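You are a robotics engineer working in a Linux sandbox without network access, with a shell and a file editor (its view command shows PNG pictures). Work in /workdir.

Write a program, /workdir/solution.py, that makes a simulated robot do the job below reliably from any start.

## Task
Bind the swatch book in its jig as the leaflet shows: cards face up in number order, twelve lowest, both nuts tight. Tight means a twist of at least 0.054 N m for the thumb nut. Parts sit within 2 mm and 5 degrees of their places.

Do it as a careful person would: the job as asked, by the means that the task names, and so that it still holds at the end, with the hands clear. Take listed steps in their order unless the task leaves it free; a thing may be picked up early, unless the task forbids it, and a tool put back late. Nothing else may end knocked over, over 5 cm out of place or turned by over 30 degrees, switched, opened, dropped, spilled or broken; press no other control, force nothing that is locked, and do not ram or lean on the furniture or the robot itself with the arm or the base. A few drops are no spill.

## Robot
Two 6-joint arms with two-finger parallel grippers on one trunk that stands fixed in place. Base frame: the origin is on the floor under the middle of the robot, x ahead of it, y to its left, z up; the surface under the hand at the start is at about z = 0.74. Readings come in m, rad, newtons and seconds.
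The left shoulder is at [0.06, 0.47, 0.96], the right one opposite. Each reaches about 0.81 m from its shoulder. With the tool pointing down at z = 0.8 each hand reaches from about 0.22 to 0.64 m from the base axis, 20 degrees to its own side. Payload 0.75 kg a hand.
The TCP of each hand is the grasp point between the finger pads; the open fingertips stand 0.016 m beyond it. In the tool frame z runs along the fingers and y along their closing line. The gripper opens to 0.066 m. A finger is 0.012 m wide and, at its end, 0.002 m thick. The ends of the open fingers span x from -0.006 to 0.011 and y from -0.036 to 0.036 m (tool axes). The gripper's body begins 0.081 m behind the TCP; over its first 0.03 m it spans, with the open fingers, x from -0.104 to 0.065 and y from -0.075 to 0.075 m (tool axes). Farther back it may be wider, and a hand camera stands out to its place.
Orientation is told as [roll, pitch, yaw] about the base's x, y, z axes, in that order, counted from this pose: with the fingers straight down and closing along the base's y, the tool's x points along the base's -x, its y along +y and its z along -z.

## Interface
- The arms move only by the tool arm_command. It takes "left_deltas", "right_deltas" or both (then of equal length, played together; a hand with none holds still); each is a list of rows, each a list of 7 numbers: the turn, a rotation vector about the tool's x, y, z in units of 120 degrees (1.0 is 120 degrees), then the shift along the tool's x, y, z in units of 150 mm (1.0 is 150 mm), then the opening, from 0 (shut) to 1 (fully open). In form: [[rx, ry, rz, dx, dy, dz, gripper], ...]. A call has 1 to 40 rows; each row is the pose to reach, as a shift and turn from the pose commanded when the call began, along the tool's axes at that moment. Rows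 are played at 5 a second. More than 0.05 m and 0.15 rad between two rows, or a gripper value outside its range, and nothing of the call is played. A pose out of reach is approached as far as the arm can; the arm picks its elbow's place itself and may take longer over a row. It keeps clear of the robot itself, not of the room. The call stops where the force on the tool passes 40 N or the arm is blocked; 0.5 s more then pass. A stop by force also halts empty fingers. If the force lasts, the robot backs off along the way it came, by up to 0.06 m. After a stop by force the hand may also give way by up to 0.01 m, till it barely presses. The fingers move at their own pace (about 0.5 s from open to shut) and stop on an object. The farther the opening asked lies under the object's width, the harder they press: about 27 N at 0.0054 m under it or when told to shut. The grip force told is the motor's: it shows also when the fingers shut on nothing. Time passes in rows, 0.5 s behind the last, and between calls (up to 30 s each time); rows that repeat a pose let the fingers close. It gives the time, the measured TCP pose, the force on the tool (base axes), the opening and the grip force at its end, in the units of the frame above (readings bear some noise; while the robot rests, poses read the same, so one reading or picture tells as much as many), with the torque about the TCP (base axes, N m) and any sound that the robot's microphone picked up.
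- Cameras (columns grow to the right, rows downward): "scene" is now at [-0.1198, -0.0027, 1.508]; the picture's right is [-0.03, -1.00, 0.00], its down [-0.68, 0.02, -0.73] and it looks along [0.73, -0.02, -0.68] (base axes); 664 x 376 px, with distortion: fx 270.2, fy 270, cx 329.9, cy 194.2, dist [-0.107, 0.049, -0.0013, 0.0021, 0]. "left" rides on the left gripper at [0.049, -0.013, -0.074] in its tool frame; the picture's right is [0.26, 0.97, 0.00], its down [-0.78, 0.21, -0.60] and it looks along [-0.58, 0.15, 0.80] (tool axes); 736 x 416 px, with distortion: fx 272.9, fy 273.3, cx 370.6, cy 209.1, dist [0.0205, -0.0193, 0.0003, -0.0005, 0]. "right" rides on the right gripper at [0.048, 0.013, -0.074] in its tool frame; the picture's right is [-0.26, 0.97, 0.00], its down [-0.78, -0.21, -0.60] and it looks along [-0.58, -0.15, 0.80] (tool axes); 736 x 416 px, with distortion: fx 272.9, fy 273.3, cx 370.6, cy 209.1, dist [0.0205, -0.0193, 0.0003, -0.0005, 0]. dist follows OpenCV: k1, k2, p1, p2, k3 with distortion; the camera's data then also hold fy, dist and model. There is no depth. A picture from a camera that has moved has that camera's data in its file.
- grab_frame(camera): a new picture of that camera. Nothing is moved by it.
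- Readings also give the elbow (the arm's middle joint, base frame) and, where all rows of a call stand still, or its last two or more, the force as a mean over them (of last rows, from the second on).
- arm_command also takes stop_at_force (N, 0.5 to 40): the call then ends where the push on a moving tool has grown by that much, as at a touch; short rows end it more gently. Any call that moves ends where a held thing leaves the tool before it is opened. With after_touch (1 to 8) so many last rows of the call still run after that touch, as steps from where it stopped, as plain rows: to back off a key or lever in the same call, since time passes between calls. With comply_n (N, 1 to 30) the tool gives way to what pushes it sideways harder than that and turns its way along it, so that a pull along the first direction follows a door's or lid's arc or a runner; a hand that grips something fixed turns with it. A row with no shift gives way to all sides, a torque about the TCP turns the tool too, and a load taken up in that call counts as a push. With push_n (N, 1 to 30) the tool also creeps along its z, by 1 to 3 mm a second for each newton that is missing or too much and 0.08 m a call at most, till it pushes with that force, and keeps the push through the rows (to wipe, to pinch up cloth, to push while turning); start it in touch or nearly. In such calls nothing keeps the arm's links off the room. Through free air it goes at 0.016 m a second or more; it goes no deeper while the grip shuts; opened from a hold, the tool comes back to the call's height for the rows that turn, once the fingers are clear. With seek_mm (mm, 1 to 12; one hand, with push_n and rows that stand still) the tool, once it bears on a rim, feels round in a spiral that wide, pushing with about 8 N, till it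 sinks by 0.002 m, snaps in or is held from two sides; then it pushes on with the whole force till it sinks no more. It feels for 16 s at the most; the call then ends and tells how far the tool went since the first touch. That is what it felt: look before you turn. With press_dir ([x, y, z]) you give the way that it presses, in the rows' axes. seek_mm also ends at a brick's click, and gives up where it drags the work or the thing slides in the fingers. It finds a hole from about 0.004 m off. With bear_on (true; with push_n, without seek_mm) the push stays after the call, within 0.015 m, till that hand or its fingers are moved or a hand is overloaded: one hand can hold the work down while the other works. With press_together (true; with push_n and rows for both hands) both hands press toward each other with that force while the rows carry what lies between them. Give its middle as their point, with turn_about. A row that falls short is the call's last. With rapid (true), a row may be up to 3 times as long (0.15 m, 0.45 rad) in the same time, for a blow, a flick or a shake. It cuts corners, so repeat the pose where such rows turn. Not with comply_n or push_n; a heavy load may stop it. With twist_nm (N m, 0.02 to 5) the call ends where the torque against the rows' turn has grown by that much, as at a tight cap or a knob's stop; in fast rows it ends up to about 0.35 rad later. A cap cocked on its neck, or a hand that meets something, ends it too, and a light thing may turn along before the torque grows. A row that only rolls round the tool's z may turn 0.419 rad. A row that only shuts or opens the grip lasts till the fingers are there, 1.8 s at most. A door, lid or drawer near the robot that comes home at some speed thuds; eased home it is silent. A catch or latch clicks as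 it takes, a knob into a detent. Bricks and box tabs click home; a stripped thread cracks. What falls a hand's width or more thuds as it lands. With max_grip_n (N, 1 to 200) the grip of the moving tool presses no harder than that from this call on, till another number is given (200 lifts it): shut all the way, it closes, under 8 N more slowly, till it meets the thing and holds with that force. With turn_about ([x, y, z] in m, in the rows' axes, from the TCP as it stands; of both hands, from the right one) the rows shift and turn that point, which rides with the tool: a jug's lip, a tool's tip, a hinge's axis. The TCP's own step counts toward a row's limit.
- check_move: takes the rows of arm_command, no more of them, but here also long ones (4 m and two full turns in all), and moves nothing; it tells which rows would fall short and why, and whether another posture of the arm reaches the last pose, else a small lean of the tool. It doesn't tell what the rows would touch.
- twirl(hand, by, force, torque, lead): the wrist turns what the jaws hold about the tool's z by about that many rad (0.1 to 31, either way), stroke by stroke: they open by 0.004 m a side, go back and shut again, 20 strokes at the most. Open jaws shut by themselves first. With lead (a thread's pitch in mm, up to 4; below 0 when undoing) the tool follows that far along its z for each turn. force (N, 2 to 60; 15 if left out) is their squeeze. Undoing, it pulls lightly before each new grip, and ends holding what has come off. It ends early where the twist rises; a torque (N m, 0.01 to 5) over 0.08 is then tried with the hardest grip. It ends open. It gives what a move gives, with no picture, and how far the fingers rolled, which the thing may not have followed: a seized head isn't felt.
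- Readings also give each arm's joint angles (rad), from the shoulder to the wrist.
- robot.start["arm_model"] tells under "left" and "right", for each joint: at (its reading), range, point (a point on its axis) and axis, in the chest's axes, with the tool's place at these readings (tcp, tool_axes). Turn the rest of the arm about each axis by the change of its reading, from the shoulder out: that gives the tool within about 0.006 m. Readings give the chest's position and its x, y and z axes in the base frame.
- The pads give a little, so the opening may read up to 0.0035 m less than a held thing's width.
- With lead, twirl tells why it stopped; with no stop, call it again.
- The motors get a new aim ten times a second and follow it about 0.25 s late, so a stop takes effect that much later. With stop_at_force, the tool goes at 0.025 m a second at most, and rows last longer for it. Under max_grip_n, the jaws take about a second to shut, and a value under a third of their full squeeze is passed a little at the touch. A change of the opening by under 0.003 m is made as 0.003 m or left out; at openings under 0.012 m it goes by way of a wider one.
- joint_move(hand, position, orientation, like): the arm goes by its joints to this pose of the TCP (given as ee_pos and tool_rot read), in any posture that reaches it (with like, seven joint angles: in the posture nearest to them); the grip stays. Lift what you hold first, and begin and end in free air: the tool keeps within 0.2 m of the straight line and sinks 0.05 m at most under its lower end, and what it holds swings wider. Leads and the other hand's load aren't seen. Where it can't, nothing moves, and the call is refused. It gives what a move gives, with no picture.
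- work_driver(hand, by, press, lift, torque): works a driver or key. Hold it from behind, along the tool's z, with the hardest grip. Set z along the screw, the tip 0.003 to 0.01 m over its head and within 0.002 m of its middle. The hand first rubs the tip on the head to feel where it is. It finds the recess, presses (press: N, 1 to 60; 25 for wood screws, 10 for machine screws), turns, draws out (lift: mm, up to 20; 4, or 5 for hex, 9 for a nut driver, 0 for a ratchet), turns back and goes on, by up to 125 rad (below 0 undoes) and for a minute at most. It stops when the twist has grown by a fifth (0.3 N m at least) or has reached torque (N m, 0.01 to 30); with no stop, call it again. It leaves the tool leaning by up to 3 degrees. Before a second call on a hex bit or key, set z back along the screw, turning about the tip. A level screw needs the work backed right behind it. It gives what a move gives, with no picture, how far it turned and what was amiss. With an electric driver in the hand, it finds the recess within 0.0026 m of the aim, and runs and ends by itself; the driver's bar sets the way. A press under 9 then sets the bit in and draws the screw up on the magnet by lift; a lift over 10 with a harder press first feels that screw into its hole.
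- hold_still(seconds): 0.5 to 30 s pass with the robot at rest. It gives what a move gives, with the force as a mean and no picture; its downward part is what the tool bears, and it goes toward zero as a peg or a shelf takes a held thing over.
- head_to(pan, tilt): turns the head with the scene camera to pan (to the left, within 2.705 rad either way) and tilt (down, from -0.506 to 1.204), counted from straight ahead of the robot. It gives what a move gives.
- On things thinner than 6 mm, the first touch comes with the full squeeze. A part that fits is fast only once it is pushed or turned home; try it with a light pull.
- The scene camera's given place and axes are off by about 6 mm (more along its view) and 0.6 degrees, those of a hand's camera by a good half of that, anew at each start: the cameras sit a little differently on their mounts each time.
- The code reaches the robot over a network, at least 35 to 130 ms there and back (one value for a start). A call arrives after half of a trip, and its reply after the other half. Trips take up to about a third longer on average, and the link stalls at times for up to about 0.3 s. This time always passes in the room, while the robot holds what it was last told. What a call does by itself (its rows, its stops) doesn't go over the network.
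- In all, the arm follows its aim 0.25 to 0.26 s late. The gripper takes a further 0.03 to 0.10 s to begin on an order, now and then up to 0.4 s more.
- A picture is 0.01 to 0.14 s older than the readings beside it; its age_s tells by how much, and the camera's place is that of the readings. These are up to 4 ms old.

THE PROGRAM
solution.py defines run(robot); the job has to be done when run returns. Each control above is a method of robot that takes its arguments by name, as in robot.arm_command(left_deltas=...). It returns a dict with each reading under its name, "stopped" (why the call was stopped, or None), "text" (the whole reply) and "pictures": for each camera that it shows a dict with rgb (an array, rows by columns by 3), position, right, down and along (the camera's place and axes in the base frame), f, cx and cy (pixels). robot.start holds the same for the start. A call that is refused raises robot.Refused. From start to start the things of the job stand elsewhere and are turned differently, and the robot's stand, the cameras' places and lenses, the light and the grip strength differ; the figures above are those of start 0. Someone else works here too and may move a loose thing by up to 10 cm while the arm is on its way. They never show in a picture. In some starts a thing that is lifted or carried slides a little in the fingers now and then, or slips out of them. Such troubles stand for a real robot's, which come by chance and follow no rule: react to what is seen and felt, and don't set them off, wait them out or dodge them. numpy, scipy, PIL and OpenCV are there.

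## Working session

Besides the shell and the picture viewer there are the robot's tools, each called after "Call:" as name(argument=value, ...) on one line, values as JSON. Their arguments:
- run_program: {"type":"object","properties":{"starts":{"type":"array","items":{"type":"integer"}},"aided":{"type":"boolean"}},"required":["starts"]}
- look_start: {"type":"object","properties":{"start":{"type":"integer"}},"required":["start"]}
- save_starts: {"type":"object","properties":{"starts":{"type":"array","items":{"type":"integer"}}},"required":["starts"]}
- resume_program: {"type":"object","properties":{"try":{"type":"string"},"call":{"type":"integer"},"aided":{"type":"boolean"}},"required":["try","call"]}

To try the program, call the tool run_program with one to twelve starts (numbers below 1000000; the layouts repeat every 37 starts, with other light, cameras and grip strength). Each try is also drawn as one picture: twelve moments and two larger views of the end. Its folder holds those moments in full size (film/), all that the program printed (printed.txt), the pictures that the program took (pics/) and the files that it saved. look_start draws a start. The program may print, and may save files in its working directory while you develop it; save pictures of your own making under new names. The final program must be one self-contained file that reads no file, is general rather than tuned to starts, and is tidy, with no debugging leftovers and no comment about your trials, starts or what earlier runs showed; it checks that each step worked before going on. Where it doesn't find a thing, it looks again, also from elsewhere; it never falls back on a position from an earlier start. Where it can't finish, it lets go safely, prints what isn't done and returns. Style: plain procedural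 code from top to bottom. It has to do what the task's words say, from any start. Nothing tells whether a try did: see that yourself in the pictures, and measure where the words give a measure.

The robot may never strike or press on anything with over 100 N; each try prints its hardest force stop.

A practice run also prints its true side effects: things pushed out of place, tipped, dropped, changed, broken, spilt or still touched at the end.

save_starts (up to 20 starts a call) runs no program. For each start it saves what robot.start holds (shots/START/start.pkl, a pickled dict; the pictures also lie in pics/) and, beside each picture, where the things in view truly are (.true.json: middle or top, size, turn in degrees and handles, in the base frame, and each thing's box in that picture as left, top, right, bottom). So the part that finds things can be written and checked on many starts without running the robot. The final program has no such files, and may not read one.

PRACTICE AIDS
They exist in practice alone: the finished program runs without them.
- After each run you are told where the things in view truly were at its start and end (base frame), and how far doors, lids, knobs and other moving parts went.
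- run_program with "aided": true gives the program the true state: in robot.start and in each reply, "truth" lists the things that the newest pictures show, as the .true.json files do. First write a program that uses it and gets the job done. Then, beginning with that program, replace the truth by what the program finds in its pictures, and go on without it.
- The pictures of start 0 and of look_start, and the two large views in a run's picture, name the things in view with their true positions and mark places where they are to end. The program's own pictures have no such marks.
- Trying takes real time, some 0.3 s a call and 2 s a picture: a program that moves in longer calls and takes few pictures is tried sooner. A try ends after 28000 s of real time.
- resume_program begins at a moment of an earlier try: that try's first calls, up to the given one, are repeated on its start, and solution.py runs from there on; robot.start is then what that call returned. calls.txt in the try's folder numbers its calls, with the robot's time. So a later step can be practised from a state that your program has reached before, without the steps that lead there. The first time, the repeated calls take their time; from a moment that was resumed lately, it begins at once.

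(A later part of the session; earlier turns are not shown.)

```bash
cd /workdir
cat > vis.py <<'E'
import numpy as np, cv2
from scipy.spatial.transform import Rotation as Rot
D0=np.diag([-1.,1,-1])
def Rof(rpy): return Rot.from_euler('xyz',rpy).as_matrix()@D0
def pose(R,t):
    T=np.eye(4);T[:3,:3]=R;T[:3,3]=t;return T
def rv(w): return cv2.Rodrigues(np.asarray(w,float))[0]
def lg(R): return Rot.from_matrix(R).as_rotvec()
def ap(T,P): return np.asarray(P)@T[:3,:3].T+T[:3,3]
inv=np.linalg.inv
def campose(p):
    R=np.stack([p['right'],p['down'],p['along']],1);u,_,v=np.linalg.svd(R)
    return pose(u@v,p['position'])
def proj(p,P):
    z=np.maximum(P[...,2],1e-3);x=P[...,0]/z;y=P[...,1]/z
    k1,k2,p1,p2,k3=p['dist'];r=np.minimum(x*x+y*y,3.2);g=1+r*(k1+r*(k2+r*k3))
    return np.stack([p['f']*(x*g+2*p1*x*y+p2*(r+2*x*x))+p['cx'],p['fy']*(y*g+p1*(r+2*y*y)+2*p2*x*y)+p['cy']],-1)
def samp(im,uv):
    uv=uv.astype(np.float32)
    return cv2.remap(im,uv[...,0],uv[...,1],cv2.INTER_LINEAR,borderMode=cv2.BORDER_REPLICATE)
def rect(l,w,z,step):
    P=[];N=[]
    for s in(1,-1):
        for x in np.arange(-l/2+step/2,l/2,step): P.append([x,s*w/2,z]);N.append([0,s,0])
        for y in np.arange(-w/2+step/2,w/2,step): P.append([s*l/2,y,z]);N.append([s,0,0])
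    return np.array(P),np.array(N,float)
E
cat > an1.py <<'E'
import pickle,sys,json
from vis import *
from scipy.optimize import least_squares
run=sys.argv[1]
log=pickle.load(open(f'runs/{run}/log.pkl','rb'))
s=run.split('start')[1]
T={t['name']:t for t in json.load(open(f'shots/{s}/pics/000_scene.true.json'))['things']}
slots={'left':{'sap green':(0,0),'orange':(0,1),'lamp black':(1,0),'violet':(1,1),'lemon yellow':(2,0),'turquoise':(2,1),'scarlet':(3,0),'slate grey':(3,1)},
'right':{'ochre':(1,1),'ultramarine':(1,0),'burnt sienna':(2,1),'rose':(2,0)}}
mod={}
for side,sl in slots.items():
    g=np.array([[a*.082,b*.15] for a,b in sl.values()]);c=np.array([T[n+' swatch card']['centre'][:2] for n in sl])
    f=lambda x:(g@rv([0,0,x[2]])[:2,:2].T+x[:2]-c).ravel()
    r=least_squares(f,[0,0,0]);print(side,r.x,np.abs(r.fun).max())
    P,N=rect(.056,.13,0,.004)
    B=pose(rv([0,0,r.x[2]]),[*r.x[:2],.757])
    mod[side]=(np.vstack([ap(B,P+[*k,0]) for k in g]),np.vstack([N@B[:3,:3].T for k in g]))
out=[];ims=[]
for e in log:
    if e[0]!='pic' or e[1]=='scene' or e[2][e[1]+'_opening']<.06: continue
    side=e[1];p=e[3]['pictures'][side];rd=e[2]
    im=p['rgb'].astype(np.float32);g=cv2.GaussianBlur(im.min(2),(0,0),.7)
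    dark=cv2.dilate(cv2.morphologyEx((im.max(2)<70).astype(np.uint8),cv2.MORPH_OPEN,np.ones((9,9))),np.ones((7,7))).astype(np.float32)
    P,N=mod[side];C0=campose(p)
    gb=cv2.GaussianBlur(g,(0,0),3)
    def score(C):
        Ci=inv(C);a=proj(p,ap(Ci,P-N*.003));b=proj(p,ap(Ci,P+N*.003))
        ok=(a[:,0]>3)&(a[:,0]<732)&(a[:,1]>3)&(a[:,1]<412)&(ap(Ci,P)[:,2]>.03)
        ok&=(samp(dark,a[None])[0]<.1)&(samp(dark,b[None])[0]<.1)
        return ((samp(gb,a[None])-samp(gb,b[None]))[0]*ok).sum()
    rng=np.random.default_rng(0);best=(score(C0),np.zeros(6))
    def mk(x): return pose(rv(x[:3])@C0[:3,:3],C0[:3,3]+x[3:])
    for sc in(1,.5,.25,.12):
        x0=best[1]
        for i in range(400):
            x=x0+rng.normal(size=6)*np.array([.04]*3+[.007]*3)*sc;v=score(mk(x))
            if v>best[0]:best=(v,x)
    C=mk(best[1])
    for rad in(10,6,4,3,2,2):
        Ci=inv(C);Pc=ap(Ci,P);a=proj(p,Pc);t=proj(p,ap(Ci,P+np.cross(N,[0,0,1])*1e-4))-a;n=proj(p,ap(Ci,P+N*1e-4))-a
        nn=np.stack([t[:,1],-t[:,0]],1);nn/=np.linalg.norm(nn,axis=1)[:,None]+1e-12;nn*=np.sign((nn*n).sum(1))[:,None]
        ss=np.arange(-rad-1,rad+1.01,.5);uv=a[:,None]+nn[:,None]*ss[None,:,None]
        pr=samp(g,uv);d=pr[:,:-2]-pr[:,2:];k=d[:,1:-1].argmax(1)+1;i=np.arange(len(k))
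        y0,y1,y2=d[i,k-1],d[i,k],d[i,k+1];off=ss[k+1]+.25*(y0-y2)/np.minimum(y0-2*y1+y2,-1e-3)
        ok=(a[:,0]>3)&(a[:,0]<732)&(a[:,1]>3)&(a[:,1]<412)&(Pc[:,2]>.03)&(samp(dark,uv).max(1)<.1)&(y1>10)&(np.abs(Pc[:,:2]/Pc[:,2:]).max(1)<1.4)
        q=a+nn*off[:,None]
        def f(x):
            Ci=inv(pose(rv(x[:3])@C[:3,:3],C[:3,3]+x[3:6]))
            return ((proj(p,ap(Ci,P[ok]))-q[ok])*nn[ok]).sum(1)+x[6]
        r=least_squares(f,np.zeros(7),loss='soft_l1',f_scale=max(.3,rad/5),x_scale=[.01]*3+[.001]*3+[1]);C=pose(rv(r.x[:3])@C[:3,:3],C[:3,3]+r.x[3:6])
    Tr=pose(Rof(rd[side+'_tool_rot']),rd[side+'_ee_pos']);X=inv(Tr)@C0;Tt=C@inv(X)
    print(side,ok.sum(),'rms %.2f b %.2f'%(np.sqrt(np.mean(r.fun**2)),r.x[6]),'dTCP',np.round((Tt[:3,3]-Tr[:3,3])*1e3,1),'dR',np.round(np.degrees(lg(Tt[:3,:3]@Tr[:3,:3].T)),2),np.round(rd[side+'_joint angles'],2))
    out.append(dict(side=side,rd={k:v for k,v in rd.items() if k!='truth'},Tr=Tr,C0=C0,C=C,n=ok.sum(),rms=np.sqrt(np.mean(r.fun**2))))
pickle.dump(out,open(f'runs/{run}/fit.pkl','wb'))
E
python3 an1.py 005_start0 | awk 'NR<=2 || NR%2==0'; python3 an1.py 005_start4 | awk 'NR%4==0'
```

```text
left [0.35903227 0.13613396 0.00705619] 0.00029116853280058974
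right [ 0.33103023 -0.44188594 -0.0130707 ] 4.229012338885507e-05
left 283 rms 0.17 b 0.05 dTCP [ 1.4 -5.3 -0.1] dR [-0.79 -0.62  1.48] [ 0.55  0.4   0.    1.83  0.5   0.64 -1.42]
left 521 rms 0.21 b 0.08 dTCP [ 0.8 -5.9 -3. ] dR [-0.86 -1.03  1.18] [ 0.38  0.38  0.    1.91 -0.03  0.8  -1.2 ]
left 451 rms 0.19 b 0.08 dTCP [ 1.2 -4.8 -1.8] dR [-0.41 -0.95  1.46] [ 0.2   0.62  0.    1.48  0.29  1.09 -1.36]
left 351 rms 0.16 b 0.06 dTCP [ 1.  -6.7 -3.3] dR [-1.19 -0.82  0.96] [ 0.71  0.54  0.    1.54 -0.14  1.02 -0.51]
left 505 rms 0.21 b 0.10 dTCP [ 1.  -4.7 -1.8] dR [-0.45 -0.93  1.49] [ 0.25  0.44  0.    1.84  0.31  0.9  -1.52]
left 441 rms 0.16 b 0.06 dTCP [-0.2 -4.  -0.6] dR [-0.43 -0.69  1.57] [ 0.13  0.52  0.    1.55  0.52  1.04 -1.97]
left 334 rms 0.17 b 0.03 dTCP [-0.5 -6.3 -2.9] dR [-1.02 -0.8   1.14] [ 0.62  0.58  0.    1.4   0.09  1.22 -1.14]
left 510 rms 0.18 b 0.08 dTCP [-0.2 -4.1 -1.2] dR [-0.42 -0.79  1.52] [ 0.2   0.37  0.    1.8   0.4   1.01 -1.93]
left 414 rms 0.19 b 0.11 dTCP [ 3.9 -3.4 -0.5] dR [-0.22 -0.79  1.58] [ 0.14  0.52  0.    1.67  0.54  0.91 -1.08]
left 446 rms 0.19 b 0.05 dTCP [ 5.  -3.2 -3.4] dR [-0.77 -0.93  1.08] [0.66 0.6  0.   1.43 0.   1.14 0.5 ]
left 432 rms 0.17 b 0.14 dTCP [ 6.2 -2.7 -1. ] dR [-0.29 -0.9   1.41] [ 0.26  0.23  0.    1.95  0.3   0.85 -0.24]
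left 336 rms 320.12 b 0.08 dTCP [ 4.3 -4.  -1.7] dR [-0.54 -1.05  1.25] [ 0.25  0.52  0.    1.54  0.16  1.02 -0.6 ]
right 351 rms 0.15 b 0.23 dTCP [ 0.2 -1.2  2.3] dR [-1.35  0.73 -0.39] [ 0.48  0.56  0.    1.53 -0.04  1.    2.16]
right 234 rms 0.14 b 0.22 dTCP [-1.9  1.2  1.7] dR [-0.8   1.59  0.09] [0.04 0.44 0.   1.7  0.34 1.   1.25]
right 301 rms 0.14 b 0.27 dTCP [-0.6 -1.3  1.8] dR [-1.23  0.86 -0.31] [0.44 0.52 0.   1.55 0.06 0.94 1.79]
right 204 rms 0.16 b 0.05 dTCP [-1.3  0.5  2.8] dR [-1.13  1.34 -0.23] [0.13 0.49 0.   1.67 0.06 1.03 1.51]
right 350 rms 0.17 b 0.42 dTCP [-0.1 -1.1  2.3] dR [-1.18  1.13 -0.2 ] [0.38 0.66 0.   1.39 0.21 1.13 1.98]
right 200 rms 0.13 b 0.23 dTCP [-1.2  0.   2.3] dR [-1.13  0.93 -0.4 ] [ 0.18  0.37  0.    1.72 -0.08  1.    1.79]
right 255 rms 0.14 b 0.28 dTCP [-1.8  0.2  1.4] dR [-0.78  1.39  0.43] [0.26 0.48 0.   1.65 0.63 0.97 1.62]
right 219 rms 0.14 b 0.12 dTCP [-1.6  1.4  1.5] dR [-0.71  1.48 -0.02] [0.09 0.44 0.   1.81 0.21 0.8  1.56]
right 118 rms 0.12 b -0.07 dTCP [-0.  -2.8  0.2] dR [-1.36  1.36 -0.08] [ 0.37  0.46  0.    1.64  0.31  0.9  -0.28]
right 224 rms 0.20 b 0.10 dTCP [-0.2 -2.2  2.5] dR [-1.32  1.2  -0.39] [ 0.18  0.42  0.    1.7  -0.06  1.04 -0.01]
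right 135 rms 0.12 b 0.00 dTCP [ 0.6 -3.3  1.3] dR [-1.46  0.95 -0.3 ] [ 0.45  0.55  0.    1.62  0.05  0.86 -0.02]
right 172 rms 0.11 b 0.20 dTCP [-1.  -0.3  0.6] dR [-0.74  1.54  0.08] [ 0.01  0.36  0.    1.79  0.42  0.91 -0.83]
left 285 rms 0.20 b 0.07 dTCP [-0.5 -5.6  2.2] dR [-0.07 -2.47 -0.8 ] [ 0.45  0.19  0.    2.17  0.63  0.56 -1.66]
left 456 rms 0.28 b 0.10 dTCP [ 0.1 -5.1 -0.3] dR [ 0.15 -2.4  -1.2 ] [ 0.07  0.45  0.    1.78  0.3   1.   -1.53]
left 521 rms 0.30 b 0.25 dTCP [ 0.2 -4.7 -0. ] dR [ 0.19 -2.3  -1.2 ] [ 0.09  0.28  0.    2.09  0.34  0.83 -1.71]
left 329 rms 0.20 b 0.09 dTCP [-1.8 -9.  -0.2] dR [-1.4  -1.7  -1.65] [ 0.57  0.31  0.    1.84  0.09  1.03 -1.21]
left 408 rms 170.56 b 0.14 dTCP [ 2.1 -2.3  0.5] dR [ 0.88 -2.39 -0.81] [-0.    0.37  0.    1.92  0.57  0.87 -1.28]
left 429 rms 0.16 b 0.19 dTCP [ 4.6 -2.   1.2] dR [ 0.52 -2.28 -1.2 ] [ 0.09  0.07  0.    2.19  0.34  0.81 -0.46]
right 350 rms 0.31 b 0.09 dTCP [-3.2 -3.  -2.2] dR [ 0.03  0.42 -0.14] [ 0.74  0.65  0.    1.37 -0.06  1.08  2.42]
right 287 rms 0.30 b 0.14 dTCP [-2.5 -3.1 -2.1] dR [ 0.07  0.35 -0.04] [0.7  0.6  0.   1.42 0.01 0.99 2.08]
right 335 rms 0.29 b 0.06 dTCP [-3.6 -1.9 -1.5] dR [0.24 0.45 0.05] [0.63 0.7  0.   1.3  0.2  1.13 2.24]
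right 254 rms 0.41 b 0.08 dTCP [-3.2  0.2 -2.5] dR [-0.01  0.11  0.3 ] [0.55 0.48 0.   1.64 0.61 0.83 1.88]
right 83 rms 0.28 b 0.87 dTCP [-0.5  1.3 -0.8] dR [-0.39 -1.   -0.06] [0.65 0.5  0.   1.56 0.23 0.87 0.04]
right 108 rms 0.57 b 0.16 dTCP [ 2.8  0.6 -2.6] dR [-0.79  0.39 -0.48] [0.71 0.62 0.   1.49 0.   0.91 0.28]
```

```bash
cd /workdir; cat > an2.py <<'E'
import pickle,sys
from vis import *
from scipy.optimize import least_squares
np.set_printoptions(precision=2,suppress=True,linewidth=200)
J=[0,1,3,4,5,6]
def mk(st,side):
    m=st['arm_model'][side]
    at=np.array(m['at'])[J];pt=np.array(m['point'])[J]+[0,0,.96];ax=np.array(m['axis'])[J];ax/=np.linalg.norm(ax,axis=1)[:,None]
    u,_,v=np.linalg.svd(np.array(m['tool_axes']).T);M=pose(u@v,np.array(m['tcp'])+[0,0,.96])
    def fk(q,full=False):
        T=np.eye(4);A=[];P=[]
        for i in range(6):
            A.append(T[:3,:3]@ax[i]);P.append(ap(T,pt[i]))
            R=rv(ax[i]*(q[i]-at[i]));T=T@pose(R,pt[i]-R@pt[i])
        return (T@M,np.array(A),np.array(P)) if full else T@M
    return fk
def err(A,B): return np.r_[(A[:3,3]-B[:3,3])*1e3,np.degrees(lg(A[:3,:3]@B[:3,:3].T))]
if __name__=='__main__':
  for run in sys.argv[1:]:
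    st=pickle.load(open(f'shots/{run.split("start")[1]}/start.pkl','rb'))
    D=pickle.load(open(f'runs/{run}/fit.pkl','rb'))
    for side in('left','right'):
        fk=mk(st,side);d=[x for x in D if x['side']==side and x['rms']<.45 and x['n']>150]
        Q=[np.array(x['rd'][side+'_joint angles'])[J] for x in d]
        e=np.array([err(fk(q),x['Tr']) for q,x in zip(Q,d)]);print(run,side,len(d),'fk vs read',e.mean(0),e.std(0))
        Q=[least_squares(lambda z:err(fk(z),x['Tr']),q).x for q,x in zip(Q,d)]
        X=inv(d[0]['Tr'])@d[0]['C0']
        def grav(q):
            T,A,P=fk(q,True)
            ms=[(1,(P[1]+P[2])/2,.8),(2,(P[2]+P[4])/2,.7),(4,(P[4]+T[:3,3])/2,.7)]
            return np.array([sum(np.cross(c-P[i],[0,0,-9.8*m])@A[i] for k,c,m in ms if (k>=i or k==4)) for i in range(6)])
        G=[grav(q) for q in Q]
        for name,w in(('offs',[0,0]),('offs+sag',[1,0]),('offs+sag+sign',[1,1])):
            def res(z):
                o=[]
                for q,g,x in zip(Q,G,d):
                    o.append(err(fk(q+z[:6]+w[0]*z[12:18]*g+w[1]*z[18:24]*np.tanh(g/.03))@X@pose(rv(z[6:9]),z[9:12]),x['C']))
                return np.array(o)
            r=least_squares(lambda z:np.r_[(res(z)*[1,1,1,4,4,4]).ravel(),z[:6]/.05,z[6:9]/.006,z[9:12]/.004,z[12:]/.03],np.zeros(24))
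            print('  ',name,'res',res(r.x).std(0),'off',np.degrees(r.x[:6]),'cam',np.degrees(r.x[6:9]),r.x[9:12]*1e3,'\n       sag',np.degrees(r.x[12:18]),np.degrees(r.x[18:]))
E
python3 an2.py 005_start0 005_start4
```

```text
005_start0 left 22 fk vs read [ 0.09  0.05  0.15 -0.01 -0.01  0.  ] [0.29 0.32 0.42 0.05 0.06 0.08]
   offs res [0.39 0.65 0.41 0.12 0.05 0.09] off [ 0.09 -0.26  0.45  0.36 -1.17  0.97] cam [-0.22  0.23  0.17] [-1.68  0.76  3.71] 
       sag [0. 0. 0. 0. 0. 0.] [0. 0. 0. 0. 0. 0.]
   offs+sag res [0.36 0.64 0.27 0.13 0.06 0.08] off [ 0.08 -0.66  0.85  0.38 -1.1   0.98] cam [-0.22  0.23  0.17] [-1.7   0.48  4.07] 
       sag [ 0.    0.06 -0.16  0.3  -0.09  0.  ] [0. 0. 0. 0. 0. 0.]
   offs+sag+sign res [0.36 0.64 0.27 0.12 0.06 0.08] off [ 0.08 -0.49  0.63  0.38 -1.1   0.98] cam [-0.21  0.23  0.17] [-1.7   0.48  4.07] 
       sag [-0.    0.06 -0.16  0.49  0.1   0.  ] [ 0.   -0.18  0.23 -0.03 -0.02  0.02]
005_start0 right 20 fk vs read [ 0.07  0.    0.03 -0.    0.   -0.  ] [0.24 0.3  0.27 0.05 0.07 0.05]
   offs res [0.9  0.99 0.5  0.08 0.09 0.12] off [ 0.27  0.58 -0.91 -1.16  1.55  1.23] cam [-0.1  -0.13 -0.07] [-0.68  0.59 -2.48] 
       sag [0. 0. 0. 0. 0. 0.] [0. 0. 0. 0. 0. 0.]
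   offs+sag res [0.78 0.97 0.27 0.07 0.1  0.06] off [ 0.27  0.9   0.11 -1.22  1.49  1.17] cam [-0.13 -0.11 -0.05] [-0.67  0.89 -3.  ] 
       sag [-0.   -0.04 -0.4  -1.05  0.04 -0.  ] [0. 0. 0. 0. 0. 0.]
   offs+sag+sign res [0.78 0.97 0.27 0.07 0.1  0.06] off [ 0.27  0.66  0.08 -1.22  1.49  1.17] cam [-0.13 -0.11 -0.05] [-0.67  0.89 -3.  ] 
       sag [-0.   -0.04 -0.4  -1.06  0.   -0.  ] [-0.    0.24  0.03  0.    0.   -0.03]
005_start4 left 20 fk vs read [-0.01  0.07 -0.06  0.01  0.01  0.02] [0.25 0.25 0.23 0.05 0.06 0.05]
   offs res [0.52 1.4  0.67 0.17 0.08 0.12] off [ 0.41 -0.62  1.08  0.22 -2.36 -1.68] cam [-0.04  0.04  0.07] [-1.87  3.43  2.6 ] 
       sag [0. 0. 0. 0. 0. 0.] [0. 0. 0. 0. 0. 0.]
   offs+sag res [0.5  1.36 0.42 0.18 0.11 0.07] off [ 0.39 -1.15  1.24  0.31 -2.22 -1.69] cam [-0.04  0.06  0.09] [-1.8   3.01  3.26] 
       sag [ 0.    0.09 -0.07  1.21 -0.01 -0.  ] [0. 0. 0. 0. 0. 0.]
   offs+sag+sign res [0.52 1.32 0.41 0.18 0.12 0.08] off [ 0.39 -0.85  0.92  0.32 -2.21 -1.69] cam [-0.04  0.06  0.09] [-1.81  2.99  3.28] 
       sag [-0.    0.09 -0.07  0.26  0.18 -0.  ] [ 0.   -0.31  0.33  0.16 -0.01 -0.  ]
005_start4 right 10 fk vs read [-0.13  0.19  0.09 -0.01 -0.02  0.06] [0.21 0.17 0.23 0.04 0.05 0.06]
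   offs res [0.59 0.43 0.4  0.12 0.18 0.18] off [ 0.01  0.03 -0.41  0.25  0.76 -0.09] cam [-0.2  -0.04 -0.02] [-1.06  0.87  5.39] 
       sag [0. 0. 0. 0. 0. 0.] [0. 0. 0. 0. 0. 0.]
   offs+sag res [0.59 0.46 0.34 0.11 0.18 0.17] off [ 0.01  0.41 -0.69  0.26  0.79 -0.11] cam [-0.19 -0.03 -0.01] [-1.06  0.92  5.21] 
       sag [ 0.   -0.06  0.1  -0.01 -0.58  0.  ] [0. 0. 0. 0. 0. 0.]
   offs+sag+sign res [0.66 0.48 0.33 0.11 0.16 0.16] off [ 0.01  0.35 -0.48  0.22  0.98 -0.09] cam [-0.18 -0.04 -0.02] [-1.1   0.94  5.11] 
       sag [ 0.   -0.07  0.09  0.24  0.03  0.  ] [-0.    0.13 -0.17 -0.07 -0.29  0.07]
```

```bash
cd /workdir; cat > an3.py <<'E'
from an2 import *
for run,side in(('005_start4','left'),('005_start0','right')):
    st=pickle.load(open(f'shots/{run.split("start")[1]}/start.pkl','rb'))
    D=pickle.load(open(f'runs/{run}/fit.pkl','rb'));log=pickle.load(open(f'runs/{run}/log.pkl','rb'))
    mv=[e for e in log if e[0]=='move' and e[1]==side]
    fk=mk(st,side);d=[x for x in D if x['side']==side and x['rms']<.45 and x['n']>150]
    ik=lambda T,q:least_squares(lambda z:err(fk(z),T),q).x
    Q=[ik(x['Tr'],np.array(x['rd'][side+'_joint angles'])[J]) for x in d]
    X=inv(d[0]['Tr'])@d[0]['C0']
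    res=lambda z:np.array([err(fk(q+z[:6])@X@pose(rv(z[6:9]),z[9:12]),x['C']) for q,x in zip(Q,d)])
    z=least_squares(lambda z:np.r_[(res(z)*[1,1,1,4,4,4]).ravel(),z[:6]/.05,z[6:9]/.006,z[9:12]/.004],np.zeros(12)).x
    X=X@pose(rv(z[6:9]),z[9:12])
    for q,x in zip(Q,d):
        k=[i for i,e in enumerate(mv) if e[4]['t']==x['rd']['t']][0]
        qp=np.array((mv[k-1][4] if k else st)[side+'_joint angles'])[J]
        qc=ik(pose(mv[k][3],mv[k][2]),q)
        print('true-read',np.degrees(ik(x['C']@inv(X),q)-q-z[:6]),'move',np.round(np.degrees(q-qp)).astype(int),'cmd-read',np.degrees(qc-q))
E
python3 an3.py
```

```text
true-read [ 0.27 -0.09 -0.16  0.65  0.11 -0.34] move [ -12  -17   54   43  -50 -135] cmd-read [-0.51  0.67  0.52  0.18  0.09 -0.61]
true-read [ 0.22  0.17 -0.28 -0.04 -0.01  0.13] move [ -4  14 -14  -7  -1  -2] cmd-read [-0.03  0.66 -0.62 -0.85 -0.4   0.78]
true-read [-0.03 -0.08  0.27  0.13 -0.26 -0.17] move [ -1  12 -26 -22  18  32] cmd-read [-0.27  0.33 -0.23 -0.17 -0.26  0.35]
true-read [-0.01  0.04  0.1  -0.3  -0.1   0.27] move [-11 -11  26 -15 -10 -14] cmd-read [-0.37 -1.    1.19 -1.25 -0.53  0.25]
true-read [-0.   -0.19 -0.03 -0.15  0.26  0.17] move [ -2 -15   8   8  14   3] cmd-read [-0.27 -0.62  0.96 -0.71  0.03  1.08]
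true-read [-0.13 -0.07  0.39 -0.11 -0.37 -0.11] move [ -7  29 -31  10   3 -13] cmd-read [-0.23  0.72 -0.83 -0.36 -0.28  0.02]
true-read [ 0.28  0.04 -0.22  0.12  0.11  0.28] move [ 38 -18  19 -18  -6  40] cmd-read [ 0.51 -0.51  0.45 -0.33  0.41  0.97]
true-read [ 0.05  0.14 -0.2   0.13  0.03  0.12] move [-4  9 -9 -8 -3 17] cmd-read [-0.01  0.91 -0.81 -0.68 -0.27  0.92]
true-read [ 0.06 -0.02  0.18  0.23 -0.17 -0.37] move [-19  13 -15  40   4 -55] cmd-read [-0.25  0.68 -0.52  0.04 -0.05 -0.5 ]
true-read [-0.06 -0.03  0.28 -0.19 -0.26 -0.03] move [-14 -13  23 -12  -5 -13] cmd-read [-0.15 -0.86  0.44 -1.53 -0.12  0.54]
true-read [-0.11 -0.2   0.42 -0.09 -0.32 -0.36] move [  0  28 -40  -4  14 -15] cmd-read [ 0.1   0.66 -1.32 -0.94  0.39 -0.  ]
true-read [ 0.31  0.09 -0.2   0.07  0.03  0.38] move [ 44 -11  15 -32  -1  69] cmd-read [-0.23  0.59 -0.8  -0.31  0.68 -0.09]
true-read [ 0.05  0.1  -0.12  0.21  0.05 -0.04] move [-10   8 -14   7   3 -14] cmd-read [-0.5   0.98 -1.14  0.08  0.49 -0.46]
true-read [-0.18 -0.05  0.05 -0.12  0.15  0.06] move [ 10  -9  19 -16 -14 147] cmd-read [ 0.35 -0.16  0.5  -1.25  0.11  1.53]
true-read [ 0.26  0.02 -0.08  0.27 -0.04  0.22] move [ 44 -11  19 -37 -14 143] cmd-read [ 0.2   0.66 -0.43  0.42  0.16 -0.09]
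true-read [-0.05 -0.03  0.07  0.18 -0.1  -0.23] move [ -9  10 -22   4  18 -44] cmd-read [-0.11  0.58 -0.8  -0.28  0.34 -0.38]
true-read [-0.16 -0.28  0.74  0.2  -0.55 -0.27] move [-10   9 -17  12   6  11] cmd-read [-0.25  0.54 -0.66  0.11  0.05  0.23]
true-read [-0.27 -0.32  0.17 -0.21  0.23 -0.33] move [-20 -25  36   8 -14 -63] cmd-read [-0.43 -0.74  0.38 -0.77  0.11 -0.21]
true-read [-0.06 -0.12 -0.09 -0.21  0.3   0.22] move [ 12  -7  11 -21   2  16] cmd-read [ 0.09 -0.57  0.55 -0.95  0.41  0.46]
true-read [-0.26 -0.02  0.12 -0.05 -0.11 -0.27] move [-10  23 -31  12   4 -33] cmd-read [-0.16  0.55 -0.89 -0.59 -0.15 -0.01]
true-read [-0.1   0.07 -0.08 -0.2   0.02  0.2 ] move [ -6  35  -5  34 -36  55] cmd-read [-0.16  0.21 -0.11 -0.3  -0.78  0.47]
true-read [-0.12  0.05 -0.21 -0.17  0.2  -0.23] move [  6  13 -26 -37  15  42] cmd-read [ 0.22  0.29 -0.15 -1.21 -0.21  0.7 ]
true-read [ 0.22 -0.08  0.19  0.07 -0.08  0.18] move [-25 -17  25  22  -2 -36] cmd-read [-0.28 -1.11  0.41 -0.83 -0.04  0.19]
true-read [ 0.13  0.09 -0.22  0.05  0.11  0.1 ] move [  0   9 -15   0   2 -17] cmd-read [-0.6   0.54 -1.24 -0.76  0.41 -0.18]
true-read [-0.14 -0.08  0.07 -0.11  0.08 -0.02] move [ 25  -3  13  -4 -15  51] cmd-read [ 0.16 -0.69  0.29 -0.88 -0.33  0.98]
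true-read [-0.14 -0.02 -0.1   0.1   0.09 -0.36] move [ -1   8 -22 -12  11 -20] cmd-read [-0.21  0.15 -0.25 -0.86 -0.24 -0.15]
true-read [ 0.23 -0.11  0.38 -0.17 -0.33  0.21] move [-19 -22  33   9  -9 -32] cmd-read [-0.41 -0.86  0.39 -0.72 -0.16 -0.15]
true-read [ 0.13  0.21 -0.38  0.01  0.24  0.04] move [  1  20 -26  -9  14  16] cmd-read [ 0.27  0.53 -1.08 -1.1   0.33  0.78]
true-read [-0.11  0.17 -0.53 -0.02  0.41 -0.05] move [  3  19 -34 -28  19  28] cmd-read [ 0.22  0.23 -0.46 -0.94  0.01  0.74]
true-read [ 0.11 -0.08  0.21 -0.04 -0.08  0.05] move [-15 -23  39  -1 -20 -35] cmd-read [ 0.03 -1.07  0.6  -0.97 -0.28  0.52]
true-read [ 0.09 -0.11  0.12 -0.06 -0.11  0.01] move [  4   7 -20 -16  13  24] cmd-read [ 0.45  0.42 -1.02 -1.27  0.63  1.08]
true-read [-0.08 -0.02  0.    0.21 -0.07 -0.05] move [-14  14 -18  28  12 -12] cmd-read [-0.12  0.22 -0.43 -0.13 -0.11 -0.09]
true-read [ 0.22 -0.04  0.25 -0.06 -0.25  0.25] move [-13 -19  29  -9 -12 -31] cmd-read [-0.14 -1.04  0.27 -1.82 -0.38  1.07]
true-read [ 0.16  0.02 -0.1  -0.16  0.1   0.24] move [  3  16 -20 -15   3  28] cmd-read [ 0.27  0.47 -0.99 -1.56  0.23  1.45]
true-read [-0.26  0.08 -0.13 -0.02  0.1  -0.28] move [ 21  -2  -1   0  10 -77] cmd-read [ 0.44 -0.78 -0.4  -0.87  0.    0.3 ]
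true-read [ 0.23  0.    0.1   0.11 -0.16  0.35] move [-26 -12  24  19   4  38] cmd-read [-0.18 -0.89  0.32 -0.81 -0.45  1.  ]
true-read [-0.1   0.3  -0.55  0.12  0.48 -0.34] move [ 15  10 -21 -40   4 -23] cmd-read [ 0.06  0.01 -0.26 -1.2  -0.4  -0.11]
true-read [-0.26  0.03  0.05  0.03  0.04  0.01] move [ 10  -8  22  47 -23  29] cmd-read [ 0.01 -0.87  0.51 -0.33 -0.46  0.6 ]
true-read [ 0.1   0.09 -0.08  0.04  0.18  0.19] move [-23 -17  19  14  11  30] cmd-read [ 0.1  -1.34  0.55 -0.91 -0.11  1.1 ]
true-read [ 0.1   0.15 -0.29 -0.02  0.05  0.11] move [ -2   7 -10   7  -8 -77] cmd-read [-0.4   0.26 -0.83 -0.73 -0.11 -0.03]
```

```bash
cd /workdir
cat > solution.py <<'E'
import numpy as np, time, os, pickle, sys
sys.path.insert(0,'/workdir')
from an2 import *
def run(robot):
    st=robot.start
    cmd={s:pose(Rof(st[s+'_tool_rot']),st[s+'_ee_pos']) for s in('left','right')}
    op={'left':1.,'right':1.}
    log=[]; last=[st]
    def row(s,T): 
        d=inv(cmd[s])@T; return [*(lg(d[:3,:3])/np.radians(120)),*(d[:3,3]/.15),op[s]]
    def go(s,T,g=None,step=0.03,extra=0,**k):
        if g is not None: op[s]=g
        r=np.array(row(s,T))
        n=int(max(np.linalg.norm(r[3:6])*.15/step,np.linalg.norm(r[:3])*2.1/0.12))+1
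        rows=[[*(r[:6]*min(1,(i+1)/n)),op[s]] for i in range(n+extra)]
        r=robot.arm_command(**{s+'_deltas':rows},**k)
        cmd[s]=T;log.append(('move',s,T[:3,3],T[:3,:3],r)); last[0]=r
        return r
    def pic(c):
        r=robot.grab_frame(camera=c); log.append(('pic',c,last[0],r)); return r
    def O(yaw,lean,tilt=0): return Rot.from_euler('x',np.radians(lean)).as_matrix()@Rot.from_euler('y',np.radians(tilt)).as_matrix()@Rof([0,0,np.radians(yaw)])
    T={t['name']:t for t in st['truth']}
    s='left';fk=mk(st,s)
    c=np.array(T['lemon yellow swatch card']['centre'])
    T0=pose(O(-90,0),c+[0,.1,.07])
    r=go(s,T0);pic(s)
    q0=least_squares(lambda z:err(fk(z),T0),np.array(r[s+'_joint angles'])[J]).x
    for k in range(3): last[0]=robot.hold_still(seconds=1.0);log.append(('move',s,T0[:3,3],T0[:3,:3],last[0]));pic(s)
    seq=list(np.arange(.2,1.7,.2))+list(np.arange(1.4,-1.7,-.2))+list(np.arange(-1.4,1.1,.2))
    for a in seq:
        go(s,fk(q0+np.radians(a)*np.array([.6,1,1,1,1,1])));pic(s)
    for a in(3,0,-3,0,3,0,-3,0):
        go(s,fk(q0+np.radians(a)*np.array([.6,1,1,1,1,1])),step=.004);pic(s)
    for a in(3,-3,3,-3):
        go(s,fk(q0+np.radians(a)*np.array([.6,1,1,1,1,1])))
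        rows=[row(s,fk(q0+np.radians(b)*np.array([.6,1,1,1,1,1]))) for b in(-1.6,-1.6,1.3,1.3,-1,-1,.8,.8,-.6,-.6,.4,.4,-.2,0)]
        last[0]=robot.arm_command(left_deltas=rows);cmd[s]=T0;log.append(('move',s,T0[:3,3],T0[:3,:3],last[0]));pic(s)
    pickle.dump(log,open('log.pkl','wb'))
E
cat > an4.py <<'E'
from an2 import *
run=sys.argv[1];side='left'
st=pickle.load(open(f'shots/{run.split("start")[1]}/start.pkl','rb'))
D=pickle.load(open(f'runs/{run}/fit.pkl','rb'));log=pickle.load(open(f'runs/{run}/log.pkl','rb'))
mv={e[4]['t']:e for e in log if e[0]=='move'}
fk=mk(st,side);ik=lambda T,q:least_squares(lambda z:err(fk(z),T),q).x
X=inv(D[0]['Tr'])@D[0]['C0'];q=np.array(D[0]['rd'][side+'_joint angles'])[J]
e=mv[D[0]['rd']['t']];q0=ik(pose(e[3],e[2]),q)
o=[]
for x in D:
    e=mv[x['rd']['t']];qc=ik(pose(e[3],e[2]),q);qr=ik(x['Tr'],q);qt=ik(x['C']@inv(X),q)
    o.append((np.degrees(qc-q0)[1],np.degrees(qc-qr),np.degrees(qt-qr),err(x['C']@inv(X),x['Tr'])[:3]))
m=np.median([a[2] for a in o],0);m2=np.median([a[3] for a in o],0)
for a in o: print('%5.1f'%a[0],'c-r',' '.join('%5.2f'%v for v in a[1]),' t-r',' '.join('%5.2f'%v for v in a[2]-m),' mm',' '.join('%4.1f'%v for v in a[3]-m2))
E
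```

```text
(no output)
```

Call:
run_program(starts=[4], aided=true)

```text
start 4: the program crashed; ended at 77 s after 100 calls; force stops 0; side effects: none; picture: runs/006_start4/film.png
truly, at the start (base frame, m): binding jig middle [0.435, 0.01, 0.757], turned -90.0 degrees; back cover middle [0.497, -0.42, 0.771], turned -172.0 degrees; lemon yellow swatch card middle [0.466, 0.203, 0.755], turned -93.0 degrees; ochre swatch card middle [0.368, -0.172, 0.755], turned -92.0 degrees; orange swatch card middle [0.309, 0.361, 0.755], turned -93.0 degrees; scarlet swatch card middle [0.547, 0.199, 0.755], turned -93.0 degrees; rose swatch card middle [0.443, -0.324, 0.755], turned -92.0 degrees; violet swatch card middle [0.391, 0.357, 0.755], turned -93.0 degrees; ultramarine swatch card middle [0.362, -0.322, 0.755], turned -92.0 degrees; turquoise swatch card middle [0.473, 0.353, 0.755], turned -93.0 degrees; sap green swatch card middle [0.302, 0.211, 0.755], turned -93.0 degrees; burnt sienna swatch card middle [0.45, -0.176, 0.755], turned -92.0 degrees; slate grey swatch card middle [0.555, 0.349, 0.755], turned -93.0 degrees; lamp black swatch card middle [0.384, 0.207, 0.755], turned -93.0 degrees; front cover middle [0.532, -0.179, 0.755], turned -92.0 degrees; spine bar middle [0.616, -0.299, 0.742], turned 38.0 degrees
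truly, at the end (base frame, m): binding jig middle [0.435, 0.01, 0.757], turned -90.0 degrees; back cover middle [0.497, -0.42, 0.771], turned -172.0 degrees; lemon yellow swatch card middle [0.466, 0.203, 0.755], turned -93.0 degrees; ochre swatch card middle [0.368, -0.172, 0.755], turned -92.0 degrees; orange swatch card middle [0.309, 0.361, 0.755], turned -93.0 degrees; scarlet swatch card middle [0.547, 0.199, 0.755], turned -93.0 degrees; rose swatch card middle [0.443, -0.324, 0.755], turned -92.0 degrees; violet swatch card middle [0.391, 0.357, 0.755], turned -93.0 degrees; ultramarine swatch card middle [0.362, -0.322, 0.755], turned -92.0 degrees; turquoise swatch card middle [0.473, 0.353, 0.755], turned -93.0 degrees; sap green swatch card middle [0.302, 0.211, 0.755], turned -93.0 degrees; burnt sienna swatch card middle [0.45, -0.176, 0.755], turned -92.0 degrees; slate grey swatch card middle [0.555, 0.349, 0.755], turned -93.0 degrees; lamp black swatch card middle [0.384, 0.207, 0.755], turned -93.0 degrees; front cover middle [0.532, -0.179, 0.755], turned -92.0 degrees; spine bar middle [0.616, -0.299, 0.742], turned 38.0 degrees
Traceback (most recent call last):
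  File "solution.py", line 37, in run
    last[0]=robot.arm_command(left_deltas=rows);cmd[s]=T0;log.append(('move',s,T0[:3,3],T0[:3,:3],last[0]));pic(s)
            ~~~~~~~~~~~~~~~~~^^^^^^^^^^^^^^^^^^
Refused: row 1 steps farther than a row can; nothing moved
```

```bash
cd /workdir; sed -i 's/for a in(3,-3,3,-3):/for a in(1.6,-1.6,1.6,-1.6):/; s/(-1.6,-1.6,1.3,1.3,-1,-1,.8,.8,-.6,-.6,.4,.4,-.2,0)/(0,-1.6,-1.6,0,1.3,1.3,-1,-1,.8,.8,-.6,-.6,.4,.4,-.2,0)/' solution.py
```

```text
(no output)
```

Call:
run_program(starts=[4], aided=true)

```text
start 4: the program ran to its end; ended at 95 s after 110 calls; force stops 0; side effects: none; picture: runs/007_start4/film.png
truly, at the start (base frame, m): binding jig middle [0.435, 0.01, 0.757], turned -90.0 degrees; back cover middle [0.497, -0.42, 0.771], turned -172.0 degrees; lemon yellow swatch card middle [0.466, 0.203, 0.755], turned -93.0 degrees; ochre swatch card middle [0.368, -0.172, 0.755], turned -92.0 degrees; orange swatch card middle [0.309, 0.361, 0.755], turned -93.0 degrees; scarlet swatch card middle [0.547, 0.199, 0.755], turned -93.0 degrees; rose swatch card middle [0.443, -0.324, 0.755], turned -92.0 degrees; violet swatch card middle [0.391, 0.357, 0.755], turned -93.0 degrees; ultramarine swatch card middle [0.362, -0.322, 0.755], turned -92.0 degrees; turquoise swatch card middle [0.473, 0.353, 0.755], turned -93.0 degrees; sap green swatch card middle [0.302, 0.211, 0.755], turned -93.0 degrees; burnt sienna swatch card middle [0.45, -0.176, 0.755], turned -92.0 degrees; slate grey swatch card middle [0.555, 0.349, 0.755], turned -93.0 degrees; lamp black swatch card middle [0.384, 0.207, 0.755], turned -93.0 degrees; front cover middle [0.532, -0.179, 0.755], turned -92.0 degrees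; spine bar middle [0.616, -0.299, 0.742], turned 38.0 degrees
truly, at the end (base frame, m): binding jig middle [0.435, 0.01, 0.757], turned -90.0 degrees; back cover middle [0.497, -0.42, 0.771], turned -172.0 degrees; lemon yellow swatch card middle [0.466, 0.203, 0.755], turned -93.0 degrees; ochre swatch card middle [0.368, -0.172, 0.755], turned -92.0 degrees; orange swatch card middle [0.309, 0.361, 0.755], turned -93.0 degrees; scarlet swatch card middle [0.547, 0.199, 0.755], turned -93.0 degrees; rose swatch card middle [0.443, -0.324, 0.755], turned -92.0 degrees; violet swatch card middle [0.391, 0.357, 0.755], turned -93.0 degrees; ultramarine swatch card middle [0.362, -0.322, 0.755], turned -92.0 degrees; turquoise swatch card middle [0.473, 0.353, 0.755], turned -93.0 degrees; sap green swatch card middle [0.302, 0.211, 0.755], turned -93.0 degrees; burnt sienna swatch card middle [0.45, -0.176, 0.755], turned -92.0 degrees; slate grey swatch card middle [0.555, 0.349, 0.755], turned -93.0 degrees; lamp black swatch card middle [0.384, 0.207, 0.755], turned -93.0 degrees; front cover middle [0.532, -0.179, 0.755], turned -92.0 degrees; spine bar middle [0.616, -0.299, 0.742], turned 38.0 degrees
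```

```bash
cd /workdir; R=$(ls runs | tail -1); python3 an1.py $R >/dev/null; python3 an4.py $R
```

```text
  0.0 c-r -0.17  0.52  0.39 -0.32 -0.05 -0.33  t-r -0.02  0.01  0.03  0.01 -0.07 -0.14  mm  0.1  0.0 -0.0
  0.0 c-r -0.15  0.44  0.37 -0.35 -0.01 -0.18  t-r -0.01 -0.02  0.05  0.01 -0.07 -0.04  mm -0.0 -0.0  0.1
  0.0 c-r -0.14  0.46  0.26 -0.35  0.08 -0.17  t-r -0.01  0.01 -0.01  0.00  0.00 -0.02  mm  0.0 -0.1  0.1
  0.0 c-r -0.12  0.42  0.25 -0.47  0.05 -0.07  t-r  0.01  0.02 -0.04 -0.10  0.02  0.05  mm  0.2  0.1  0.1
  0.2 c-r  0.01  0.40  0.39 -0.20  0.06  0.10  t-r  0.01  0.03 -0.03 -0.02  0.04  0.01  mm -0.1 -0.1 -0.1
  0.4 c-r  0.12  0.41  0.45 -0.42  0.06  0.36  t-r  0.00  0.03 -0.03 -0.06  0.06  0.07  mm -0.1  0.2 -0.1
  0.6 c-r  0.22  0.40  0.59 -0.56  0.03  0.40  t-r -0.01  0.08  0.00  0.02  0.18 -0.10  mm -0.8  0.5 -0.7
  0.8 c-r  0.26  0.20  0.63 -0.34 -0.34  0.56  t-r  0.02  0.04 -0.01  0.02  0.01  0.01  mm -0.2 -0.0 -0.4
  1.0 c-r  0.28  0.23  0.80 -0.51 -0.18  0.53  t-r  0.01  0.03 -0.02  0.09 -0.04 -0.05  mm  0.0 -0.1 -0.3
  1.2 c-r  0.28  0.43  0.53 -0.32  0.06  0.62  t-r -0.00  0.05 -0.06  0.08 -0.00 -0.07  mm  0.1 -0.1 -0.3
  1.4 c-r  0.28  0.36  0.61 -0.32 -0.22  0.35  t-r  0.02  0.09 -0.05  0.05 -0.06 -0.04  mm  0.1 -0.0 -0.7
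  1.6 c-r  0.33  0.52  0.28 -0.44  0.28  0.45  t-r  0.01  0.17 -0.13  0.12  0.21 -0.06  mm -0.5  0.2 -1.0
  1.4 c-r  0.14  0.14  0.10 -0.69 -0.24  0.20  t-r  0.04  0.10 -0.12  0.03  0.06 -0.00  mm  0.1 -0.0 -0.5
  1.2 c-r -0.02 -0.10 -0.03 -0.45 -0.25 -0.07  t-r -0.00  0.05 -0.03  0.11 -0.03 -0.08  mm  0.0  0.0 -0.5
  1.0 c-r -0.11 -0.32 -0.23 -0.66 -0.24  0.17  t-r  0.03  0.03 -0.05  0.08 -0.00 -0.06  mm -0.0 -0.1 -0.3
  0.8 c-r -0.24 -0.50 -0.42 -0.79  0.07  0.11  t-r  0.00  0.04 -0.07  0.02  0.02 -0.05  mm  0.2  0.2 -0.2
  0.6 c-r -0.28 -0.67 -0.35 -0.75 -0.27 -0.17  t-r -0.04  0.05 -0.04  0.12 -0.07 -0.15  mm  0.3  0.1 -0.4
  0.4 c-r -0.30 -0.84 -0.50 -0.64 -0.02  0.07  t-r  0.02  0.04 -0.08  0.04  0.03 -0.03  mm  0.1 -0.2 -0.1
  0.2 c-r -0.44 -1.03 -0.20 -0.49 -0.23 -0.18  t-r -0.01  0.02 -0.02  0.02 -0.03 -0.07  mm  0.1  0.1 -0.2
 -0.0 c-r -0.48 -1.05 -0.29 -0.34 -0.35 -0.28  t-r  0.02  0.00  0.01 -0.02 -0.05  0.02  mm  0.0 -0.1 -0.1
 -0.2 c-r -0.26 -1.11 -0.34 -0.68 -0.11 -0.05  t-r  0.03 -0.01 -0.03 -0.07  0.02  0.07  mm  0.1 -0.0  0.2
 -0.4 c-r -0.41 -1.13 -0.31 -0.38 -0.33 -0.40  t-r -0.03 -0.07  0.07  0.07 -0.06 -0.08  mm -0.1 -0.0  0.3
 -0.6 c-r -0.28 -1.01 -0.36 -0.53 -0.14 -0.15  t-r -0.02 -0.05  0.04 -0.12 -0.02  0.06  mm  0.1  0.3  0.3
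 -0.8 c-r -0.40 -1.02 -0.35 -0.38 -0.18 -0.38  t-r -0.04 -0.15  0.07 -0.01 -0.17 -0.06  mm  0.6 -0.1  1.1
 -1.0 c-r -0.31 -1.06 -0.28 -0.60 -0.37 -0.35  t-r -0.05 -0.12  0.16 -0.03 -0.11 -0.03  mm -0.1  0.3  0.5
 -1.2 c-r -0.34 -1.14 -0.15 -0.52 -0.37  0.00  t-r -0.04 -0.03  0.02 -0.12 -0.00  0.06  mm  0.2  0.3  0.4
 -1.4 c-r -0.23 -1.06 -0.32 -0.84 -0.11  0.32  t-r  0.01 -0.05  0.03 -0.22 -0.02  0.24  mm  0.2  0.1  0.6
 -1.6 c-r -0.31 -0.98 -0.47 -0.75 -0.19  0.06  t-r -0.01 -0.09  0.04 -0.18  0.06  0.16  mm  0.0  0.2  0.9
 -1.4 c-r -0.14 -0.79 -0.17 -0.68  0.15  0.37  t-r  0.02 -0.12  0.11 -0.23  0.00  0.24  mm -0.2  0.1  0.8
 -1.2 c-r -0.07 -0.57  0.05 -0.26  0.06 -0.00  t-r -0.03 -0.11  0.13  0.04 -0.07  0.05  mm -0.2 -0.2  0.7
 -1.0 c-r  0.10 -0.30  0.15 -0.45  0.11  0.36  t-r  0.03 -0.05  0.01 -0.21  0.10  0.16  mm -0.1  0.0  0.7
 -0.8 c-r  0.18 -0.07  0.37 -0.44 -0.18  0.51  t-r -0.01 -0.02  0.05 -0.21 -0.03  0.13  mm  0.1  0.3  0.2
 -0.6 c-r  0.24  0.09  0.61 -0.23 -0.15  0.25  t-r  0.00 -0.06  0.08 -0.03 -0.07  0.06  mm -0.1 -0.2  0.4
 -0.4 c-r  0.35  0.30  0.59 -0.54  0.11  0.44  t-r  0.01 -0.03  0.03 -0.12  0.04  0.04  mm -0.1  0.1  0.3
 -0.2 c-r  0.18  0.42  0.54 -0.33  0.03  0.35  t-r -0.02  0.00 -0.00 -0.08  0.09  0.06  mm -0.2  0.2  0.1
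  0.0 c-r  0.28  0.43  0.50 -0.51  0.17  0.46  t-r  0.02 -0.03  0.09 -0.10  0.05  0.09  mm -0.6  0.3 -0.1
  0.2 c-r  0.25  0.21  0.67 -0.63 -0.12  0.41  t-r  0.04 -0.01  0.06 -0.08  0.03  0.08  mm -0.5  0.1 -0.2
  0.4 c-r  0.19  0.20  0.73 -0.37 -0.21  0.41  t-r  0.02  0.03 -0.01 -0.05  0.02  0.05  mm -0.1 -0.0 -0.1
  0.6 c-r  0.22  0.27  0.69 -0.55 -0.07  0.44  t-r  0.03  0.05 -0.06  0.00  0.16  0.03  mm -0.4 -0.0 -0.2
  0.8 c-r  0.06  0.21  0.88 -0.27 -0.31  0.37  t-r -0.03 -0.00  0.05  0.07 -0.15 -0.06  mm  0.1  0.0 -0.3
  1.0 c-r  0.19  0.31  0.71 -0.19  0.03  0.09  t-r  0.02  0.04 -0.03  0.13 -0.02 -0.02  mm -0.1 -0.4 -0.3
  3.0 c-r  0.24  0.41  0.41 -0.58  0.09  0.58  t-r  0.03  0.16 -0.20  0.20  0.03 -0.11  mm  0.2 -0.1 -1.0
 -0.0 c-r -0.38 -1.10 -0.27 -0.58 -0.36 -0.03  t-r  0.00  0.03 -0.05 -0.00 -0.04 -0.01  mm  0.3 -0.1 -0.1
 -3.0 c-r -0.30 -1.05 -0.43 -0.84 -0.01  0.23  t-r -0.02 -0.17  0.15 -0.28  0.04  0.17  mm -0.3  0.2  1.4
 -0.0 c-r  0.18  0.19  0.76 -0.74 -0.02  0.49  t-r -0.01 -0.00  0.01 -0.08  0.08  0.02  mm -0.2  0.3  0.1
  3.0 c-r  0.18  0.38  0.56 -0.44  0.29  0.33  t-r  0.05  0.15 -0.23  0.19  0.12 -0.11  mm  0.1 -0.2 -0.8
 -0.0 c-r -0.29 -1.16 -0.10 -0.33 -0.43 -0.20  t-r -0.01 -0.01  0.01  0.01 -0.01 -0.06  mm  0.0  0.1  0.0
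 -3.0 c-r -0.14 -1.22 -0.23 -0.84 -0.35  0.34  t-r -0.00 -0.17  0.20 -0.42 -0.05  0.28  mm -0.1  0.4  1.2
 -0.0 c-r  0.18  0.10  0.72 -0.26  0.01  0.22  t-r  0.04 -0.02  0.01 -0.13  0.02  0.15  mm -0.1 -0.1  0.2
  0.0 c-r -0.28 -0.52  0.03 -0.57  0.13 -0.05  t-r -0.01 -0.02 -0.02  0.00  0.03  0.01  mm  0.0 -0.0  0.3
  0.0 c-r -0.03 -0.79  0.39 -0.51  0.14  0.16  t-r -0.03 -0.03  0.05 -0.03 -0.10 -0.03  mm  0.2  0.2  0.1
  0.0 c-r  0.11 -0.56 -0.21 -0.46  0.31  0.28  t-r -0.00  0.01 -0.01  0.08  0.11  0.00  mm -0.4 -0.0  0.0
  0.0 c-r -0.18 -0.57  0.44 -0.46 -0.02 -0.24  t-r -0.03 -0.02  0.02  0.08 -0.02 -0.05  mm -0.1 -0.1  0.1
```

```bash
cd /workdir; cat > an5.py <<'E'
from an2 import *
rows=[]
for run,side in(('005_start4','left'),('005_start0','left'),('005_start0','right')):
    st=pickle.load(open(f'shots/{run.split("start")[1]}/start.pkl','rb'))
    D=pickle.load(open(f'runs/{run}/fit.pkl','rb'))
    fk=mk(st,side);d=[x for x in D if x['side']==side and x['rms']<.45 and x['n']>150]
    ik=lambda T,q:least_squares(lambda z:err(fk(z),T),q).x
    Q=[ik(x['Tr'],np.array(x['rd'][side+'_joint angles'])[J]) for x in d]
    X=inv(d[0]['Tr'])@d[0]['C0']
    res=lambda z:np.array([err(fk(q+z[:6])@X@pose(rv(z[6:9]),z[9:12]),x['C']) for q,x in zip(Q,d)])
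    z=least_squares(lambda z:np.r_[(res(z)*[1,1,1,4,4,4]).ravel(),z[:6]/.05,z[6:9]/.006,z[9:12]/.004],np.zeros(12)).x
    X=X@pose(rv(z[6:9]),z[9:12])
    E=np.degrees([ik(x['C']@inv(X),q)-q-z[:6] for q,x in zip(Q,d)]);Q=np.degrees(Q)
    ims=[]
    for j in range(6):
        im=np.full((200,260,3),255,np.uint8);cv2.line(im,(0,100),(260,100),(200,200,200))
        for a,b in zip(Q[:,j],E[:,j]): cv2.circle(im,(int(10+240*(a-Q[:,j].min())/np.ptp(Q[:,j])),int(100-b*130)),3,(0,0,0),-1)
        cv2.putText(im,f'{Q[:,j].min():.0f}..{Q[:,j].max():.0f}',(5,15),0,.5,(0,0,255));im[:,0]=0;im[0]=0;ims.append(im)
    rows.append(np.hstack(ims))
cv2.imwrite('pics/m.png',np.vstack(rows))
E
python3 an5.py
```

```text
(no output)
```

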